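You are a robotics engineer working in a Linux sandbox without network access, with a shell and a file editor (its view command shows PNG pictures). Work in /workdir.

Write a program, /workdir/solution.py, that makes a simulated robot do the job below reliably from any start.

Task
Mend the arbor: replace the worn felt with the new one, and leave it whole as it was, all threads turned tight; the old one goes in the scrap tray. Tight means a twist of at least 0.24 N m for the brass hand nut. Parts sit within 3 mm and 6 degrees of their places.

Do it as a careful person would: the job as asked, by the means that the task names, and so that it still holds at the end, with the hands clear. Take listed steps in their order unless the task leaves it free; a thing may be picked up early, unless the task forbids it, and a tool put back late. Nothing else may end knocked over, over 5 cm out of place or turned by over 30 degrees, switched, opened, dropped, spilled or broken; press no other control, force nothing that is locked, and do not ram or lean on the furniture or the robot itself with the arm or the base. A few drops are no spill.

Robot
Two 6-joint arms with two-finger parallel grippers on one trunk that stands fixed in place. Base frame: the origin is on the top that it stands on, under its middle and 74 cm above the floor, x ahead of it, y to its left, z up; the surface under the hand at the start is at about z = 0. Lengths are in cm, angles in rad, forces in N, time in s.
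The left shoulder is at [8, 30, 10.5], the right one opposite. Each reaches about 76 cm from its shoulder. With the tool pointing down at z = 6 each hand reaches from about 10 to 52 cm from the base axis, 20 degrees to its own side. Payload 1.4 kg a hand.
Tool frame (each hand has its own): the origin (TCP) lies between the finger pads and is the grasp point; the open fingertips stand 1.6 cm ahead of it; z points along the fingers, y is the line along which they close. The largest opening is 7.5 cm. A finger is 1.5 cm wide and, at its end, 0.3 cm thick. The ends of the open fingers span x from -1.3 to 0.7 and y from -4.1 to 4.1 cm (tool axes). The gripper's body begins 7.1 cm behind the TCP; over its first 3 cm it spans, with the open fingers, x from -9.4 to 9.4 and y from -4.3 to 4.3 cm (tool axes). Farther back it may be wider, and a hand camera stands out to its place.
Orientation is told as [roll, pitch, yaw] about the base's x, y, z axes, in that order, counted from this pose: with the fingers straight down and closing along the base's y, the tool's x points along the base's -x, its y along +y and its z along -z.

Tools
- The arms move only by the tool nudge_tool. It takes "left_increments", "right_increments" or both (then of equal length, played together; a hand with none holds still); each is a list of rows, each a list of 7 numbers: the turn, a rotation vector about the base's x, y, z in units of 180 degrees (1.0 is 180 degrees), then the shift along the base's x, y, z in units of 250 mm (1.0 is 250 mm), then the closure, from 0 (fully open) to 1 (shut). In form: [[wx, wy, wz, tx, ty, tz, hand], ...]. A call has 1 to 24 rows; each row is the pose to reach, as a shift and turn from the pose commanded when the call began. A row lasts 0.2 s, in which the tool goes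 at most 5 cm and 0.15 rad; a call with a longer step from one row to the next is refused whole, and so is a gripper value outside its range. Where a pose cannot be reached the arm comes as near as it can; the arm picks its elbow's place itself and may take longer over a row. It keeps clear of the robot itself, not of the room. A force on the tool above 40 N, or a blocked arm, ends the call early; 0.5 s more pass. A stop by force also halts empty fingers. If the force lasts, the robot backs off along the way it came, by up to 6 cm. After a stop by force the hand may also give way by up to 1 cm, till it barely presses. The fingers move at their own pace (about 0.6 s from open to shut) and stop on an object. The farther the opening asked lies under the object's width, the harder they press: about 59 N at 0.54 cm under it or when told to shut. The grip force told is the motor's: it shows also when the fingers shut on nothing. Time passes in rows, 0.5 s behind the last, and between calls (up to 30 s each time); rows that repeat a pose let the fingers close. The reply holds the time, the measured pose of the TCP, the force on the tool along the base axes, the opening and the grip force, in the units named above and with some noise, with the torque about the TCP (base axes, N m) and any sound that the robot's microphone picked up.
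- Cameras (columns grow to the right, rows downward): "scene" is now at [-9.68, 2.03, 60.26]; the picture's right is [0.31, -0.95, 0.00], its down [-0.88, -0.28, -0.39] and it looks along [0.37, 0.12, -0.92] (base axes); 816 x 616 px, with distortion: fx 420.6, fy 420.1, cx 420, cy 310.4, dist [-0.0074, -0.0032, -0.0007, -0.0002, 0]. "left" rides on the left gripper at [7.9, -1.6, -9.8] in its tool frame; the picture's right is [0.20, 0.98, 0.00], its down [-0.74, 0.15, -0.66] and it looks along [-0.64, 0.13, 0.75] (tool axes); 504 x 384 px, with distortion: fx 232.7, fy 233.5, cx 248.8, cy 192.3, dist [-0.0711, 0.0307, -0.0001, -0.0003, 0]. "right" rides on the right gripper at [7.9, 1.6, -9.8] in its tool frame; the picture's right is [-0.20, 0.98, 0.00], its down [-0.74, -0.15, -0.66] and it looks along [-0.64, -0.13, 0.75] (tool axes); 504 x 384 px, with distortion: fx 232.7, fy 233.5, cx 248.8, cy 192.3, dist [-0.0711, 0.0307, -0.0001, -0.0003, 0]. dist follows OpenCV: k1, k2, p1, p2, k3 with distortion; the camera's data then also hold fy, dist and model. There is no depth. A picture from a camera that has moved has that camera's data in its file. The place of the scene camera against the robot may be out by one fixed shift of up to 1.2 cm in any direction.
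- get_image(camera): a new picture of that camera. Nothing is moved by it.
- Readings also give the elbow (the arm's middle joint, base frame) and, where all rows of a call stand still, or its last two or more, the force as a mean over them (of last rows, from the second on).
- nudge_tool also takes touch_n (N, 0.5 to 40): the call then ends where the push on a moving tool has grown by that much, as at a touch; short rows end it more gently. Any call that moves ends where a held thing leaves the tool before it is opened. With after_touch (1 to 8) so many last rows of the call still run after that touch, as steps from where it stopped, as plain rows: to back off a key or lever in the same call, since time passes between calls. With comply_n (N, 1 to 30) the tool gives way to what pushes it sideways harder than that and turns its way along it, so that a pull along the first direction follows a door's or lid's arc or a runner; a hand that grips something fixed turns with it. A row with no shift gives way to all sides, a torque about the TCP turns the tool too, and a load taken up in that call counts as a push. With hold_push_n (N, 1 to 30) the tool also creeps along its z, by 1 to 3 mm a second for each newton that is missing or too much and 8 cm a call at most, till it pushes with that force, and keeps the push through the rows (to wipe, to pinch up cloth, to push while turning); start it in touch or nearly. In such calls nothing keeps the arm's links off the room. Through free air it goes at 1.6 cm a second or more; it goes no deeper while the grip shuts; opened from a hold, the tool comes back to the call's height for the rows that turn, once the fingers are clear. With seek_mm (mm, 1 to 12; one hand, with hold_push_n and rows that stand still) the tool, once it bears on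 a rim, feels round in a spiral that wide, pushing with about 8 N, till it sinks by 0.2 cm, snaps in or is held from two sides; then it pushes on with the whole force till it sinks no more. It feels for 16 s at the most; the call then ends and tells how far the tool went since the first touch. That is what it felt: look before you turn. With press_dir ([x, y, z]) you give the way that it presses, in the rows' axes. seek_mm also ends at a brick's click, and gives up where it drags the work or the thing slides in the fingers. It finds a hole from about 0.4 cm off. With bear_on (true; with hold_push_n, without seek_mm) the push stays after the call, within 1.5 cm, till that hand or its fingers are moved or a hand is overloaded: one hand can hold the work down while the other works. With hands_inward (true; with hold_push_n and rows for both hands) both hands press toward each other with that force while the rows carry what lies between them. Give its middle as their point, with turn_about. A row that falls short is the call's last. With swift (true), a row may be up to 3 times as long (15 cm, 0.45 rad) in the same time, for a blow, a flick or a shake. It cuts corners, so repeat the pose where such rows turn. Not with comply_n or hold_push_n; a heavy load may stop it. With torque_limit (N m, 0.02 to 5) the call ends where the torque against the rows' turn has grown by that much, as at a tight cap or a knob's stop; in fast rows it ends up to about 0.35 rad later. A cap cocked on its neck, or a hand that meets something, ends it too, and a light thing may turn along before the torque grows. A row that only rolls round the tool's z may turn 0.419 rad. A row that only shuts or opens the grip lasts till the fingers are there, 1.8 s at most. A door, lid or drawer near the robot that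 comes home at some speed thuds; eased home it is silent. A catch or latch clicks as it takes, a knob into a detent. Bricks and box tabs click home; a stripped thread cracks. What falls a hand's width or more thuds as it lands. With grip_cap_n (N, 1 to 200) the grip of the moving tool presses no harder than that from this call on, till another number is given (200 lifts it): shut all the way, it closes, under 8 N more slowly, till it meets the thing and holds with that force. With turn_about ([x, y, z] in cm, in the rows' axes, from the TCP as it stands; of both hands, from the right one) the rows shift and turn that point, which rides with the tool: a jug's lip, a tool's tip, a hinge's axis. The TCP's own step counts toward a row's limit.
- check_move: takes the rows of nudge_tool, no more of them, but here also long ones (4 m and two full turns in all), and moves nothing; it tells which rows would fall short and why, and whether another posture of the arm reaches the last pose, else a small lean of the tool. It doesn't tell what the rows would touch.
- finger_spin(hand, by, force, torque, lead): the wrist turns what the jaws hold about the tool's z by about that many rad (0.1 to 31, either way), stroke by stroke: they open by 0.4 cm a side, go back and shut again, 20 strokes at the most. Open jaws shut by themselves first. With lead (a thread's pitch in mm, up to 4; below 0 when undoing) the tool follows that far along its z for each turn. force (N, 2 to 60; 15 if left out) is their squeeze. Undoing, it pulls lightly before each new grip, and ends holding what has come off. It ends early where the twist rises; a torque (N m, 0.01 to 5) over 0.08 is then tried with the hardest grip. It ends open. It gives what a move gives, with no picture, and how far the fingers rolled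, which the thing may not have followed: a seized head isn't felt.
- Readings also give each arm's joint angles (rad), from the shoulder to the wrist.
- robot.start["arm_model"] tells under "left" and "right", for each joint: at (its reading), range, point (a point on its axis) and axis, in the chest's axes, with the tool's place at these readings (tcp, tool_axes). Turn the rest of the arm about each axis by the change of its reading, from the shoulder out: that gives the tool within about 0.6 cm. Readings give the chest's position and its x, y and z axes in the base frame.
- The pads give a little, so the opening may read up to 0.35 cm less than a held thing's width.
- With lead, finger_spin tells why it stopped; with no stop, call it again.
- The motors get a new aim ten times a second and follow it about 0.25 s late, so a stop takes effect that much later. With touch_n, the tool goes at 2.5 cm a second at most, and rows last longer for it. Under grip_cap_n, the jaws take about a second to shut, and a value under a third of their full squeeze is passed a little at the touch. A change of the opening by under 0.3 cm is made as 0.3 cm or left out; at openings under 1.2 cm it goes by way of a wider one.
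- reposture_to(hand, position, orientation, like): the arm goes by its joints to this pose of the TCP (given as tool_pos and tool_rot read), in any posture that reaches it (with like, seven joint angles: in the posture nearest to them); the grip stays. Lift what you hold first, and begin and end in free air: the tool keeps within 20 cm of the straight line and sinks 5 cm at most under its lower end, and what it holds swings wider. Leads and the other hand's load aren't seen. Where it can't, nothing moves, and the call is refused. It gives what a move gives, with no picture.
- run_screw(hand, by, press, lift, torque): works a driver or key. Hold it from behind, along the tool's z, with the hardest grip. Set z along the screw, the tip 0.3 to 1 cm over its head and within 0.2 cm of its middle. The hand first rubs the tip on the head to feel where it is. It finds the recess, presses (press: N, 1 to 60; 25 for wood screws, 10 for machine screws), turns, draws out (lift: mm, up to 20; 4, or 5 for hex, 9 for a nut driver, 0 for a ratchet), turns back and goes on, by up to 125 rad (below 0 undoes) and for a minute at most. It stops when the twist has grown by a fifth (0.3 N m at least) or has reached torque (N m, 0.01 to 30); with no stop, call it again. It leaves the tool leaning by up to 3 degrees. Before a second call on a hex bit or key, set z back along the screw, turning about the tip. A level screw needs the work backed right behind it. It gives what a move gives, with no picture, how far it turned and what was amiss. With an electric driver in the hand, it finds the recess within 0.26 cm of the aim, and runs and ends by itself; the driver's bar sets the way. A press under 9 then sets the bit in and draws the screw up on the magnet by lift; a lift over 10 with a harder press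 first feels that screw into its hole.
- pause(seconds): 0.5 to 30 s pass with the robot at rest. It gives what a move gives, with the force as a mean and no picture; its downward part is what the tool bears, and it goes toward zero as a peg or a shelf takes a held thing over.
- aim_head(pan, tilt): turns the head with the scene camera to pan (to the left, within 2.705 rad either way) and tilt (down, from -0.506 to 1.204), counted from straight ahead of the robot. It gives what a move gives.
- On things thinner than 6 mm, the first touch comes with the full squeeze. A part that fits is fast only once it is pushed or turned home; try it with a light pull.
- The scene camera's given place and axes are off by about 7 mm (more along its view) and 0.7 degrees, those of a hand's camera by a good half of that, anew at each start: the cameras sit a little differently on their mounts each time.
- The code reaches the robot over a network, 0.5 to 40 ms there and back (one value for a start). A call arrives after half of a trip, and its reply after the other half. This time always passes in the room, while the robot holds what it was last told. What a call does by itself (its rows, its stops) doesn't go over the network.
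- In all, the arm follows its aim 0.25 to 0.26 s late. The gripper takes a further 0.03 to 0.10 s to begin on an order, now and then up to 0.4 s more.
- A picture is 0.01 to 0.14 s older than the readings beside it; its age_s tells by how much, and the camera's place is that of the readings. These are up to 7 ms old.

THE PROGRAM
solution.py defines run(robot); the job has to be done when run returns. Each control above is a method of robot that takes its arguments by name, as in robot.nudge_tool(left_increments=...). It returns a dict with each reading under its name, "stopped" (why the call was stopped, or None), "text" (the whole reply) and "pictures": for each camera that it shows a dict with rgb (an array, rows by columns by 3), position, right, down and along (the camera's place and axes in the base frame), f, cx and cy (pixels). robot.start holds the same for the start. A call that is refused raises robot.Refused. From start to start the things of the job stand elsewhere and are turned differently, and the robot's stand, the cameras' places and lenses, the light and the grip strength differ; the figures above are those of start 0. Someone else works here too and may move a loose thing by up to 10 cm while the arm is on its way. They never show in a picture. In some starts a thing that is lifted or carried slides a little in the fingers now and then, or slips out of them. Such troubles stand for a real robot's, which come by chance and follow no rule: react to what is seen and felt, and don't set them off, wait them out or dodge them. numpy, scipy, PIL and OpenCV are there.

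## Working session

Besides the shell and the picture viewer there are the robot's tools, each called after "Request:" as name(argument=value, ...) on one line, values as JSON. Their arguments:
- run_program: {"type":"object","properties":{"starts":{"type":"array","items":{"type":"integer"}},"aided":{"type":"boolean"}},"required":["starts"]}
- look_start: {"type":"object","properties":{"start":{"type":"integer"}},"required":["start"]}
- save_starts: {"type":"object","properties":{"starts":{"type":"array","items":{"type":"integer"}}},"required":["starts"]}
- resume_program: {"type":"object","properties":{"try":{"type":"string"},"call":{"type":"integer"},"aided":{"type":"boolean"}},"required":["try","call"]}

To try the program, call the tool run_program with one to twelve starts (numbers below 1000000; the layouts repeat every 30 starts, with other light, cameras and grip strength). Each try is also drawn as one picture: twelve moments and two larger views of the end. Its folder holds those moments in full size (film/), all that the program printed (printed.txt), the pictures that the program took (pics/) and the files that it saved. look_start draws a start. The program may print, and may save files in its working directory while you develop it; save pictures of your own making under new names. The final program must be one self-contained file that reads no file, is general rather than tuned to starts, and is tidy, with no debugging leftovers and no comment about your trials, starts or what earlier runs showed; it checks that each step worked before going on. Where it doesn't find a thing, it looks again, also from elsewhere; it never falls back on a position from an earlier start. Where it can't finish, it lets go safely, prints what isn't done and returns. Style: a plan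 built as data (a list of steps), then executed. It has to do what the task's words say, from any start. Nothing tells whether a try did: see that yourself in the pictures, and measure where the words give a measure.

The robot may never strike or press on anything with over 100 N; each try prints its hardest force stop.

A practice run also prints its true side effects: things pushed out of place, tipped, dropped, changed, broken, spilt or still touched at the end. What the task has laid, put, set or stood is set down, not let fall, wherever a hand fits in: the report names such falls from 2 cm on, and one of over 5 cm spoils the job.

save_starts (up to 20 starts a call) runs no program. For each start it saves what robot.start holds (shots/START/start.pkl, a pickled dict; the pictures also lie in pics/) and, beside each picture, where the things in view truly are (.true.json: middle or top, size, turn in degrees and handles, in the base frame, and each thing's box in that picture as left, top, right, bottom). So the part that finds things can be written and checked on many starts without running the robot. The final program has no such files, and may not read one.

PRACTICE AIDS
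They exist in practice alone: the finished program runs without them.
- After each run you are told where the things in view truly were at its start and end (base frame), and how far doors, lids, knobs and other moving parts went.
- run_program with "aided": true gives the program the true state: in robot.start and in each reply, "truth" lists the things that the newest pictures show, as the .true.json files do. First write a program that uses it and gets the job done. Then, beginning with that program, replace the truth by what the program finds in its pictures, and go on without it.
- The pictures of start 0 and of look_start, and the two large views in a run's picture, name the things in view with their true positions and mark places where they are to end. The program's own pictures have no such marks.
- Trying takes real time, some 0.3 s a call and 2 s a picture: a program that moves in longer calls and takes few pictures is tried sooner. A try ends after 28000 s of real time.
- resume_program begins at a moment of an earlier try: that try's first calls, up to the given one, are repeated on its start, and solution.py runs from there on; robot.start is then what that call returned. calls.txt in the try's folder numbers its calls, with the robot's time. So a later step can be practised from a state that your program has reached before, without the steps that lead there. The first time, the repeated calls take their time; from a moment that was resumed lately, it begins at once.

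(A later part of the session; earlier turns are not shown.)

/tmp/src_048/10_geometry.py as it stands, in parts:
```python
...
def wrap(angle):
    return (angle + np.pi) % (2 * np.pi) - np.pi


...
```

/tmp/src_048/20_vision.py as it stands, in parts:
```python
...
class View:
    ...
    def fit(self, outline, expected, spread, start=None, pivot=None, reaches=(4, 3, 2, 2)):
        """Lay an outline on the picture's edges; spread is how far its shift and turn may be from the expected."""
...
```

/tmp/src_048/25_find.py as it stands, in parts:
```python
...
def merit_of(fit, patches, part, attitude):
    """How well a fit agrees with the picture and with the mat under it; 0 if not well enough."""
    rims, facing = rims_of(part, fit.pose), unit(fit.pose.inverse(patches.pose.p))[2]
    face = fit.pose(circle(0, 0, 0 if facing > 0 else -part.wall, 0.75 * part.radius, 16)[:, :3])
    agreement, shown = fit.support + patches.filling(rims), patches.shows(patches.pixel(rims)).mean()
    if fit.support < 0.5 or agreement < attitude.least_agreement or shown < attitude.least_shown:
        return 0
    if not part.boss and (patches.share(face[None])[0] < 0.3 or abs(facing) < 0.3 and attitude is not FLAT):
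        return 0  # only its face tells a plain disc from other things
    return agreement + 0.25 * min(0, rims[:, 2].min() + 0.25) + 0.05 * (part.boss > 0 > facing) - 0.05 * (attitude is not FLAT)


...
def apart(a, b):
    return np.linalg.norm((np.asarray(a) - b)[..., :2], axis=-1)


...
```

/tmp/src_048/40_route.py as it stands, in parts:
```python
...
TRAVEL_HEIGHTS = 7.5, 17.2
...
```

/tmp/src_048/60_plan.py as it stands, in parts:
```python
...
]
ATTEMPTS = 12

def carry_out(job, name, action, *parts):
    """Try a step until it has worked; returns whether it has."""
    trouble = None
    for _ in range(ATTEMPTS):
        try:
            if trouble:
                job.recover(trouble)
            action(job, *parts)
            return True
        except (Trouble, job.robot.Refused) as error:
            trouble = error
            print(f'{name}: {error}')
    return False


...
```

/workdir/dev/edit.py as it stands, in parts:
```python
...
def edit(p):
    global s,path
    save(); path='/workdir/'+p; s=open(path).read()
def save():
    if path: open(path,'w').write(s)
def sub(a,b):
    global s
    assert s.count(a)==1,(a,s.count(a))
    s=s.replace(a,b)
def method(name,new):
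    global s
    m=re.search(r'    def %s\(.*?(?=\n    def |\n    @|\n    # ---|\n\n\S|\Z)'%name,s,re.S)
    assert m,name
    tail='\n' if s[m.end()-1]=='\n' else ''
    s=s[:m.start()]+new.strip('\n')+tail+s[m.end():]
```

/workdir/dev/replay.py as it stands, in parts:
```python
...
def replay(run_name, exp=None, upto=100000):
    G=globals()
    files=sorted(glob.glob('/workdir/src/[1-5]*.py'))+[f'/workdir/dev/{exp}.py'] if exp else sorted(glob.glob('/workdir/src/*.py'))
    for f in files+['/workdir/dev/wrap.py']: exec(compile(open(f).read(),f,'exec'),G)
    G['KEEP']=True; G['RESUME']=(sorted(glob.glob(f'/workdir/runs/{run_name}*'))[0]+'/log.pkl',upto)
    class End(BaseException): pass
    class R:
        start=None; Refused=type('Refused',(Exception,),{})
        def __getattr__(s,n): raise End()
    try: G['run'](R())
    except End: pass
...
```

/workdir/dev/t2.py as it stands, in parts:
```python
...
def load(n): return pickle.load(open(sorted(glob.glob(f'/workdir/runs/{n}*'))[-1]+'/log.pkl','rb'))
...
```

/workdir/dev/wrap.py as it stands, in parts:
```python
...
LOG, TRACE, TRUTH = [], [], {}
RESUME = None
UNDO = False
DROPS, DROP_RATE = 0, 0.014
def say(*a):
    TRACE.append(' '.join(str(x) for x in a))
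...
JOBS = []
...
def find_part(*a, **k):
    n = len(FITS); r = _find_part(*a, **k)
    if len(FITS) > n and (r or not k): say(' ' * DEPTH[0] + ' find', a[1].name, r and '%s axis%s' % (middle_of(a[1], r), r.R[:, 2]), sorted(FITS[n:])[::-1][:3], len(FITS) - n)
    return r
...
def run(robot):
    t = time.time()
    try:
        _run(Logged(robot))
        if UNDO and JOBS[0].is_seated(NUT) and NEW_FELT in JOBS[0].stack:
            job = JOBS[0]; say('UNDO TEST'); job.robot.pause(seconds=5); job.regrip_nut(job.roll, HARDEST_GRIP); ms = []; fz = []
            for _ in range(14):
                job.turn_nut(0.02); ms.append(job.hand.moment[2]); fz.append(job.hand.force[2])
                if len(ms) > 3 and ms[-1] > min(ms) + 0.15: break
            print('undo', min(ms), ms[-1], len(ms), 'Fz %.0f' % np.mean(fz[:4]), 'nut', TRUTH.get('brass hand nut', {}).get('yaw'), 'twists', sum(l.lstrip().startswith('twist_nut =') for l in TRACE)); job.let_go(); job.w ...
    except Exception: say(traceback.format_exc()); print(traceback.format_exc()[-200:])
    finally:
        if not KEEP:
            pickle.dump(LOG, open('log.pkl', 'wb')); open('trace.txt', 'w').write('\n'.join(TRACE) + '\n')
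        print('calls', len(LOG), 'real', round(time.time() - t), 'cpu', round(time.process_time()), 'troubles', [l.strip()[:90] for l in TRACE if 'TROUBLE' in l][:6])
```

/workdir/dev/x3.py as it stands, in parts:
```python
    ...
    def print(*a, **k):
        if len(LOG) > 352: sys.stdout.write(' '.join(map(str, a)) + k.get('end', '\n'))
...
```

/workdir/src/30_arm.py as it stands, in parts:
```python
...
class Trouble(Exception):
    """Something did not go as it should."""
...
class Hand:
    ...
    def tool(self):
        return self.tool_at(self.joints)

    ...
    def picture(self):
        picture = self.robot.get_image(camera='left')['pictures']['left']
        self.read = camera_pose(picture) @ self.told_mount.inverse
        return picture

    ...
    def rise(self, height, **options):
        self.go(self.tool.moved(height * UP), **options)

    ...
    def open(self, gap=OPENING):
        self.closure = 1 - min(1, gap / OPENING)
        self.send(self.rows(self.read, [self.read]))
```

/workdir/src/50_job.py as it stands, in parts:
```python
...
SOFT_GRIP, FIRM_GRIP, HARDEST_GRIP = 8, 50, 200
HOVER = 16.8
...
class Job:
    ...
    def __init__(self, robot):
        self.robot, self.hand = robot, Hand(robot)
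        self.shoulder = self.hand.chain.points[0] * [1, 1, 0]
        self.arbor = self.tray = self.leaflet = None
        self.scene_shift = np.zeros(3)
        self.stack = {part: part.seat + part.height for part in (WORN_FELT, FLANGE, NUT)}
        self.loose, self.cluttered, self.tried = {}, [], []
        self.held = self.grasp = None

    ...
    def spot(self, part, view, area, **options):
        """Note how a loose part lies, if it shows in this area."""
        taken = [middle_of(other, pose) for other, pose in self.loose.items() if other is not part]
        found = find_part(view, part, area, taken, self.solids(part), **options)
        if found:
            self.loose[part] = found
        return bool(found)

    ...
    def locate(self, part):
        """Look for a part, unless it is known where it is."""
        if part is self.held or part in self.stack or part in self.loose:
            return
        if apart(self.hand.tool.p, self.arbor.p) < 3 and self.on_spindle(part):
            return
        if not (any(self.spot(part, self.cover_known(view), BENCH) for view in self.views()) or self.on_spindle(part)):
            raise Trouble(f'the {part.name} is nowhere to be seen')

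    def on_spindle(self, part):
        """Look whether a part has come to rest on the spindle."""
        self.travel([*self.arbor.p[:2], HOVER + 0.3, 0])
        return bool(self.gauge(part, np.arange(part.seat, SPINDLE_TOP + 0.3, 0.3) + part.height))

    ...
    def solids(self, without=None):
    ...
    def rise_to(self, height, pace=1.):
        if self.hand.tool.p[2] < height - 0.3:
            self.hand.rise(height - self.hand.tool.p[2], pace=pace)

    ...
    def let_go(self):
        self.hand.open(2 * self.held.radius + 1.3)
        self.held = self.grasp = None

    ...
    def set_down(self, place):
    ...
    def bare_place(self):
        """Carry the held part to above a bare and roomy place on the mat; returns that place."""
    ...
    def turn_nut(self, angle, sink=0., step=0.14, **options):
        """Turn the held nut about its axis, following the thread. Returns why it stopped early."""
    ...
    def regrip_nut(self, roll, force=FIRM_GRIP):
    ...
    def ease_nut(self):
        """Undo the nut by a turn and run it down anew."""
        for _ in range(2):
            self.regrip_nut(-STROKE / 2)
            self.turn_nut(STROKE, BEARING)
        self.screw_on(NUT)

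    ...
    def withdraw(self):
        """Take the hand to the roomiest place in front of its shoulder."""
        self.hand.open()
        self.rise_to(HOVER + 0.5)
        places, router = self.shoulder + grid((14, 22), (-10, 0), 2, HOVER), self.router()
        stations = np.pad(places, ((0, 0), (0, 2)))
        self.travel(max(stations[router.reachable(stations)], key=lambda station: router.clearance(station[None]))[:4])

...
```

```bash
cd /workdir; cat src/20_vision.py
```

```text
# ---------------------------------------------------------------- seeing

Fit = namedtuple('Fit', 'pose support count')
GAMMA = 2.


def camera_pose(picture):
    axes = np.array([picture['right'], picture['down'], picture['along']], float).T
    return Pose(np.array(picture['position'], float), square_up(axes))


class View:
    """A picture with the place of its camera."""

    def __init__(self, picture, pose=None, mat=None):
        self.picture, self.rgb, self.mat = picture, np.ascontiguousarray(picture['rgb']), mat
        self.pose = camera_pose(picture) if pose is None else pose
        self.focal = np.array([picture['f'], picture.get('fy', picture['f'])], float)
        self.centre = np.array([picture['cx'], picture['cy']], float)
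        self.dist = np.array(picture.get('dist', np.zeros(5)), float)
        self.open = np.zeros(self.rgb.shape[:2], np.uint8)
        self.open[3:-3, 3:-3] = 1

    def from_pose(self, pose):
        other = copy(self)
        other.pose = pose
        return other

    def pixel(self, points):
        local = (np.asarray(points, float) - self.pose.p) @ self.pose.R
        x, y = (np.clip(local[..., i] / np.maximum(local[..., 2], 1e-3), -2.5, 2.5) for i in (0, 1))
        k1, k2, p1, p2, k3 = self.dist
        r2 = np.minimum(x * x + y * y, 2.5)
        scale = 1 + r2 * (k1 + r2 * (k2 + r2 * k3))
        return self.centre + self.focal * np.stack([x * scale + 2 * p1 * x * y + p2 * (r2 + 2 * x * x),
                                                    y * scale + p1 * (r2 + 2 * y * y) + 2 * p2 * x * y], -1)

    def sample(self, image, pixels):
        pixels = pixels.astype(np.float32)
        return cv2.remap(image, pixels[..., 0], pixels[..., 1], cv2.INTER_LINEAR)

    def shows(self, pixels):
        u, v = np.moveaxis(np.round(pixels).astype(int), -1, 0)
        return self.open[np.clip(v, 0, self.open.shape[0] - 1), np.clip(u, 0, self.open.shape[1] - 1)] > 0

    def in_field(self, points):
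        local = self.pose.inverse(points)
        return points[np.abs(local[:, :2]).max(1) < 2 * local[:, 2]]

    def cover(self, points, margin=2, convex=True):
        """Leave out what the body with these corners hides."""
        corners = np.round(self.pixel(points[self.pose.inverse(points)[:, 2] > 0.5])).astype(np.int32)
        if len(corners) > 2:
            corners = cv2.convexHull(corners) if convex else corners
            cv2.fillPoly(self.open, [corners], 0)
            cv2.polylines(self.open, [corners], True, 0, 2 * margin + 1)

    @cached_property
    def tint(self):
        """Log brightness, red against green, and blue against green."""
        red, green, blue = cv2.split(np.log(cv2.GaussianBlur(self.rgb.astype(np.float32), (0, 0), 0.7) + 4))
        return np.dstack([(red + green + blue) / 3, red - green, blue - green])

    def commonest_tint(self, points):
        pixels = self.pixel(points)
        tints = self.sample(self.tint, pixels[self.shows(pixels)][:, None])[:, 0]
        alike = np.abs(tints[::7, None, 1:] - tints[:, 1:]).max(2) < 0.03
        return np.median(tints[alike[alike.sum(1).argmax()]], 0)

    @cached_property
    def gradient(self):
        light = (self.rgb.astype(np.float32) / 255) ** GAMMA
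        red, green, blue = cv2.split(cv2.GaussianBlur(light, (0, 0), 0.6))
        grey = (red + green + blue) / 3
        channels = np.dstack([grey, 1.5 * (red - green), 1.5 * (blue - (red + green) / 2)])
        level = 8 * GAMMA * (cv2.GaussianBlur(grey, (0, 0), 9) + 0.02)[..., None]
        return [cv2.Sobel(channels, cv2.CV_32F, dx, 1 - dx) / level for dx in (1, 0)]

    def edge_strength(self, pixels, normals):
        gx, gy = (self.sample(g, pixels) for g in self.gradient)
        nx, ny = normals.T[:, :, None, None].astype(np.float32)
        return np.maximum(np.linalg.norm(gx * nx + gy * ny, axis=2) - 0.7 * np.linalg.norm(gy * nx - gx * ny, axis=2), 0)

    def trace(self, outline, pose):
        """The outline's visible points, with their pixels and normals in the picture."""
        edges = outline(pose.inverse(self.pose.p))
        points = pose(edges[:, :3])
        pixels = self.pixel(points)
        along = unit(self.pixel(points + 0.01 * edges[:, 3:] @ pose.R.T) - pixels)
        seen = self.shows(pixels)
        return points[seen], pixels[seen], np.c_[-along[:, 1], along[:, 0]][seen]

    def nearest_edges(self, pixels, normals, reach):
        """For each point: how far along its normal the likeliest edge lies, and how clear that edge is."""
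        steps = np.arange(-reach, reach + 0.01, 0.5)
        across = pixels[:, None] + steps[None, :, None] * normals[:, None]
        aside = np.c_[-normals[:, 1], normals[:, 0]][:, None]
        edge = sum(self.edge_strength(across + k * aside, normals) for k in (-1, 0, 1)) / 3
        inner = edge[:, 1:-1]
        score = ((inner >= edge[:, :-2]) & (inner > edge[:, 2:])) * np.sqrt(inner) * np.exp(-1.4 * (steps[1:-1] / reach) ** 2)
        best, rows = score.argmax(1) + 1, np.arange(len(pixels))
        a, b, c = (edge[rows, best + k] for k in (-1, 0, 1))
        offset = steps[best] + 0.25 * np.clip((a - c) / np.minimum(a - 2 * b + c, -1e-9), -1, 1)
        return offset, (score.max(1) > 0) * np.clip((b - 0.012) / 0.03, 0, 1)

    def slide(self, outline, pose, radius):
        """The shift of the outline in the picture that suits the edges best, and its score."""
        _, pixels, normals = self.trace(outline, pose)
        if len(pixels) < 12:
            return np.zeros(2), 0.
        span = np.arange(-radius, radius + 1.)
        shifts = np.stack(np.meshgrid(span, span), -1).reshape(-1, 2)
        score = np.minimum(self.edge_strength(pixels[:, None] + shifts, normals), 0.06).mean(0) / 0.06
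        return shifts[score.argmax()], score.max()

    def slid(self, outline, pose, radius):
        shift, score = self.slide(outline, pose, radius)
        depth = self.pose.inverse(self.trace(outline, pose)[0].mean(0))[2] if score else 0.
        return pose.moved(self.pose.R[:, :2] @ (shift / self.focal * depth)), score

    def jacobian(self, points, pivot):
        """Change of the points' pixels with a shift and a turn about the pivot."""
        moves = [np.broadcast_to(axis, points.shape) for axis in np.eye(3)] + [np.cross(axis, points - pivot) for axis in np.eye(3)]
        return np.stack([(self.pixel(points + 1e-4 * move) - self.pixel(points)) / 1e-4 for move in moves], -1)

    def fit(self, outline, expected, spread, start=None, pivot=None, reaches=(4, 3, 2, 2)):
        """Lay an outline on the picture's edges; spread is how far its shift and turn may be from the expected."""
        pivot = expected.p if pivot is None else pivot
        pose = expected if start is None else start
        prior = np.diag(1 / np.asarray(spread, float) ** 2)
        for reach in reaches:
            points, pixels, normals = self.trace(outline, pose)
            if len(points) < 12:
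                return Fit(pose, 0., len(points))
            offset, clear = self.nearest_edges(pixels, normals, reach)
            hub = (pose @ expected.inverse)(pivot)
            astray = np.r_[hub - pivot, expected.way_to(pose)[1]]
            slope = np.einsum('ni,nij->nj', normals, self.jacobian(points, hub))
            step = np.zeros(6)
            for width in (reach, reach / 2, reach / 3, reach / 4):
                weighted = slope.T * clear / (1 + ((offset - slope @ step) / width) ** 2) ** 2
                step = np.linalg.solve(weighted @ slope + prior, weighted @ offset - prior @ astray)
            pose = pose.moved(step[:3], step[3:], hub)
        return Fit(pose, float(np.mean((clear > 0.3) & (np.abs(offset - slope @ step) < 0.9))), len(points))


class Patches(View):
    """A view whose picture tells how like one colour each pixel is."""

    def __init__(self, view, colour):
        self.likeness = np.exp(-0.5 * (((view.tint - view.mat - colour.tint) / colour.tolerance) ** 4).sum(2)).astype(np.float32)
        super().__init__({**view.picture, 'rgb': np.dstack([255 * self.likeness] * 3)}, view.pose)
        self.open = view.open

    def share(self, points):
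        """The mean likeness over each row of points, of which half at least should be in sight."""
        pixels = self.pixel(points)
        seen = self.shows(pixels)
        return (self.sample(self.likeness, pixels) * seen).sum(1) / np.maximum(seen.sum(1), points.shape[1] / 2)

    def filling(self, corners):
        """How much greater the likeness is on the body with these corners than round it."""
        body = cv2.fillConvexPoly(np.zeros_like(self.open), cv2.convexHull(np.round(self.pixel(corners)).astype(np.int32)), 1)
        near, far = (cv2.dilate(body, np.ones((size, size), np.uint8)) for size in (3, 13))
        return cv2.mean(self.likeness, body & self.open)[0] - cv2.mean(self.likeness, (far - near) & self.open)[0]


def spread(shift, tilt, yaw=None, height=None):
    return [shift, shift, shift if height is None else height, tilt, tilt, tilt if yaw is None else yaw]


def fit_arbor_afresh(view, stack, expected):
    """Find the arbor's plate and its top separately, then fit the whole."""
    plate, top = arbor_outline(stack, high=2), arbor_outline(stack, low=8)
    tries = [(view.slide(plate, pose, 14), pose) for pose in (expected.moved(0, turn * UP) for turn in np.linspace(-0.15, 0.15, 7))]
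    (plate_shift, _), pose = max(tries, key=lambda found: found[0][1])
    hub = pose([0, 0, SPINDLE_TOP])
    slopes, shifts = [], []
    for outline, shift in ((plate, plate_shift), (top, view.slide(top, pose, 30)[0])):
        points = view.trace(outline, pose)[0][::6]
        slopes.append(view.jacobian(points, hub).reshape(-1, 6))
        shifts.append(np.tile(shift, len(points)))
    slope, shift = np.vstack(slopes), np.concatenate(shifts)
    loose = spread(1., 0.08)
    step = np.linalg.solve(slope.T @ slope / 9 + np.diag(1 / np.square(loose)), slope.T @ shift / 9)
    return view.fit(arbor_outline(stack), pose, loose, pose.moved(step[:3], step[3:], hub), hub, (6, 5, 4, 3, 2, 2))


def cover_hand(view, tool, gap):
    for side in (-1, 1):
        corner = np.vstack([FINGER_EDGE, [[0.6, 2.7, -7], [-8, 0, -7]]])
        view.cover(tool((corner + [0, gap / 2, 0]) * [1, side, 1]), convex=False)
    view.cover(tool([[x, y, z] for x in (-9, 1) for y in (-6.4, 6.4) for z in (-6.2, -9)]))


def cover_part(view, part, pose):
    view.cover(pose(np.vstack([circle(0, 0, z, part.radius, 24)[:, :3] for z in (0, -part.wall)])))


def fit_camera_mount(picture, told, gap):
    """The hand camera's place on the tool, from where the fingers show in its picture."""
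    view, fingers, tool = View(picture, told), finger_outline(gap), upright([0, 0, 0])
    guesses = [view.slid(fingers, tool.moved(depth * told.R[:, 2]), 24) for depth in np.linspace(-1.8, 1.8, 13)]
    guesses.sort(key=lambda guess: -guess[1])
    fits = [view.fit(fingers, tool, spread(0.4, 0.006), guess, told.p, (6, 4, 3, 2, 2)) for guess, _ in guesses[:3]]
    best = max(fits, key=lambda fit: fit.support)
    return best._replace(pose=best.pose.inverse @ told)
```

```bash
cd /workdir; ls /tmp/views | wc -l; (timeout 500 python3 /tmp/b3.py '*' | tail -1) ; cat > /tmp/e.py <<'EOF'
exec(open('/workdir/dev/edit.py').read())
edit('src/25_find.py')
sub("if fit.support < 0.5 or agreement","if fit.support < 0.5 or fit.count < 36 or agreement")
edit('src/50_job.py')
sub("if apart(self.hand.tool.p, self.arbor.p) < 3 and self.on_spindle(part):","if apart(self.hand.tool.p, self.arbor.p) < 7 and self.on_spindle(part):")
save()
EOF
python3 /tmp/e.py
```

```text
36
[(('br0', 'hid'), 6), (('br0', 'ok'), 368), (('br180', 'WRONG'), 1), (('br180', 'ok'), 18), (('br90', 'WRONG'), 1), (('br90', 'ok'), 23), (('wo0', 'WRONG'), 2), (('wo0', 'hid'), 2), (('wo0', 'ok'), 15)] [0.07 0.28 1.27]
```

```bash
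cd /workdir; ls runs/044_start12/ runs/044_start12/film | head -40; ls runs/044_start12/pics | grep scene | head -30; grep -n "TROUBLE\|DROPPED" runs/044_start12/trace.txt | head -5 | cut -c1-200
```

```text
runs/044_start12/:
calls.txt
film
film.png
log.pkl
pics
printed.txt
solution.py
trace.txt

runs/044_start12/film:
00_0s.png
01_428s.png
02_696s.png
03_841s.png
04_885s.png
05_1024s.png
06_1031s.png
07_1115s.png
08_1121s.png
09_1157s.png
10_1210s.png
11_1217s.png
000_scene.json
000_scene.png
001_scene.json
001_scene.png
120_scene.json
120_scene.png
128_scene.json
128_scene.png
137_scene.json
137_scene.png
146_scene.json
146_scene.png
154_scene.json
154_scene.png
155_scene.json
155_scene.png
157_scene.json
157_scene.png
159_scene.json
159_scene.png
161_scene.json
161_scene.png
163_scene.json
163_scene.png
170_scene.json
170_scene.png
178_scene.json
178_scene.png
186_scene.json
186_scene.png
157:   #90 t184 n9 d [-0.88 12.77 -9.3 ] w-0.43 -> [19.67 15.46 13.33] yaw0.527 F [-0.1, -0.3, 0.9] Mz 0.01 gap 4.68 DROPPED: the held thing left the tool
158:   TROUBLE in come_above the part slipped out of the fingers []
```

View /workdir/runs/044_start12/pics/157_scene.png

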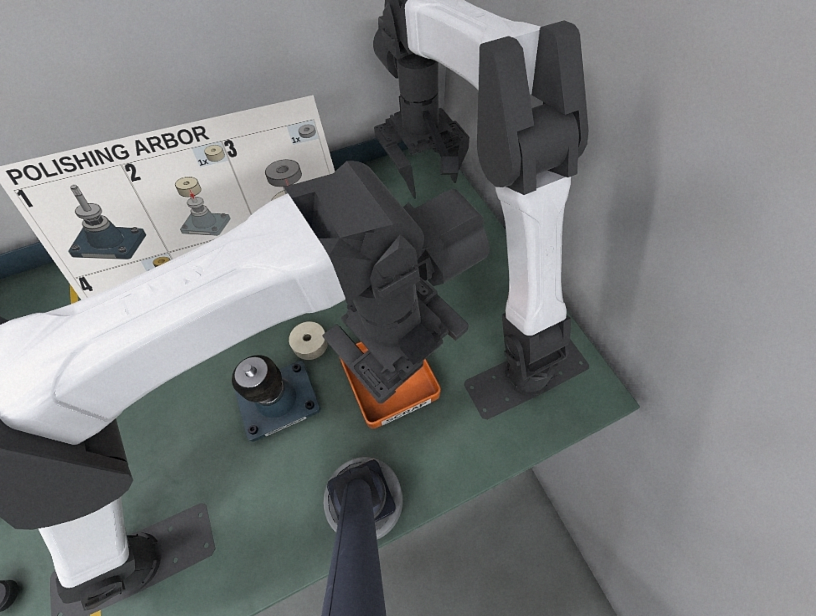

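View /workdir/runs/044_start12/pics/159_scene.png

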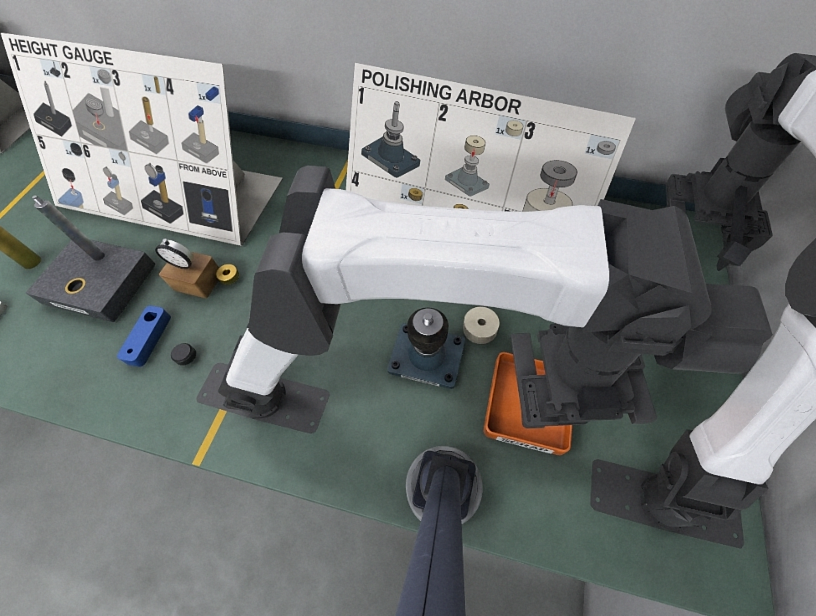

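```bash
cd /workdir; ls shots | head -40 | tr '\n' ' '; python3 - <<'EOF'
import json,glob,collections
D=collections.defaultdict(list)
for f in sorted(glob.glob('/workdir/shots/*/pics/*.true.json')):
    j=json.load(open(f)); j=j if isinstance(j,list) else j.get('things',j)
    for t in j:
        c=t.get('centre') or t.get('top')
        if c and c[1]>36: D[t['name']].append((f.split('/')[3],tuple(c),tuple(t.get('size',()))))
for k,v in D.items(): print(k,len(set(v)),sorted(set(v),key=lambda x:x[1][1])[:4])
EOF
```

```text
0 1 10 11 12 13 14 15 16 17 18 19 2 20 21 22 23 24 25 26 27 28 29 3 30 31 32 33 34 35 36 37 38 39 4 5 6 7 8 9 dial gauge 19 [('4', (23.0, 50.0, 6.2), (5.6, 1.9, 10.7)), ('31', (23.0, 50.0, 6.2), (5.6, 1.9, 10.7)), ('0', (23.0, 50.0, 6.2), (5.6, 1.9, 10.7)), ('24', (23.0, 50.0, 6.2), (5.6, 1.9, 10.7))]
gauge holder 40 [('0', (23.0, 50.0, 2.4), (7.0, 6.0, 4.8)), ('33', (23.0, 50.0, 2.4), (7.0, 6.0, 4.8)), ('2', (23.0, 50.0, 2.4), (7.0, 6.0, 4.8)), ('35', (23.0, 50.0, 2.4), (7.0, 6.0, 4.8))]
black clamp knob 40 [('10', (9.0, 45.0, 1.1), (3.4, 3.4, 2.2)), ('11', (9.0, 45.0, 1.1), (3.4, 3.4, 2.2)), ('17', (9.0, 45.0, 1.1), (3.4, 3.4, 2.2)), ('36', (9.0, 45.0, 1.1), (3.4, 3.4, 2.2))]
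leaflet 40 [('3', (41.9, 68.0, 13.3), (42.0, 19.3, 26.5)), ('24', (41.9, 68.0, 13.3), (42.0, 19.3, 26.5)), ('37', (41.9, 68.0, 13.3), (42.0, 19.3, 26.5)), ('9', (41.9, 68.0, 13.3), (42.0, 19.3, 26.5))]
blue gauge arm 39 [('1', (10.4, 53.0, 1.2), (3.4, 10.0, 2.4)), ('32', (10.4, 53.0, 1.2), (3.4, 10.0, 2.4)), ('17', (10.4, 53.0, 1.2), (3.4, 10.0, 2.4)), ('26', (10.4, 53.0, 1.2), (3.4, 10.0, 2.4))]
granite gauge stand 31 [('39', (18.0, 68.0, 9.1), (15.0, 13.0, 18.2)), ('8', (18.0, 68.0, 9.1), (15.0, 13.0, 18.2)), ('15', (18.0, 68.0, 9.1), (15.0, 13.0, 18.2)), ('16', (18.0, 68.0, 9.1), (15.0, 13.0, 18.2))]
```

```bash
cd /workdir; cat > /tmp/e.py <<'EOF'
exec(open('/workdir/dev/edit.py').read())
edit('src/50_job.py')
sub("self.loose, self.cluttered, self.tried = {}, [], []","self.loose, self.cluttered, self.doubted, self.tried = {}, [], [], []")
sub("find_part(view, part, area, taken, self.solids(part), **options)","find_part(view, part, area, taken + self.doubted, self.solids(part), **options)")
sub("""            raise Trouble(f'the {part.name} is nowhere to be seen')""","""            self.doubted.clear()
            raise Trouble(f'the {part.name} is nowhere to be seen')""")
method('recover','''
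    def recover(self, trouble, wanted=None):
        """Come back to a state from which a step can be tried again."""
        hand, part = self.hand, self.held
        if part and (part in self.stack or hand.gap < 1.6 * part.radius or isinstance(trouble, Slip)):
            self.let_go()
        if not self.held:
            hand.open()
        if self.arbor:
            self.rise_to(HOVER + 0.3 if apart(hand.tool.p, self.arbor.p) < 3 else TRAVEL_HEIGHTS[0])
        if isinstance(trouble, Askew) and self.held:
            self.set_down(self.bare_place())
        if isinstance(trouble, OutOfReach) and wanted in self.loose:  # it may be something else that looks like it
            self.doubted.append(self.loose.pop(wanted).p)
        if isinstance(trouble, Jammed):
            self.ease_nut()
''')
edit('src/60_plan.py')
sub("job.recover(trouble)","job.recover(trouble, *parts)")
sub("ATTEMPTS = 12","ATTEMPTS = 15")
save()
EOF
python3 /tmp/e.py; sed -i 's/^UNDO = False/UNDO = True/' dev/wrap.py; python3 - <<'EOF'
s=open('/workdir/dev/wrap.py').read()
a=s.index("            job = JOBS[0]; say('UNDO TEST')"); b=s.index("    except Exception: say")
s=s[:a]+"""            job = JOBS[0]; say('UNDO TEST'); job.robot.pause(seconds=5); job.regrip_nut(job.roll, HARDEST_GRIP); ms = []; y0 = TRUTH.get('brass hand nut', {}).get('yaw'); job.hand.rise(0.8, pace=.3)
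            for _ in range(18):
                job.turn_nut(0.02); ms.append(job.hand.moment[2])
                if ms[-1] < -0.5: break
            job.hand.picture(); print('undo', min(ms), len(ms), 'nut', y0, TRUTH.get('brass hand nut', {}).get('yaw'), 'twists', sum(l.lstrip().startswith('twist_nut =') for l in TRACE)); job.let_go(); job.withdraw()
"""+s[b:]
open('/workdir/dev/wrap.py','w').write(s)
EOF
dev/build.sh; (timeout 500 python3 /tmp/b3.py '*' | tail -1)
```

```text
1700 solution.py
[(('br0', 'hid'), 6), (('br0', 'ok'), 368), (('br180', 'WRONG'), 1), (('br180', 'ok'), 18), (('br90', 'WRONG'), 1), (('br90', 'ok'), 23), (('wo0', 'WRONG'), 2), (('wo0', 'hid'), 2), (('wo0', 'ok'), 15)] [0.07 0.27 1.38]
```

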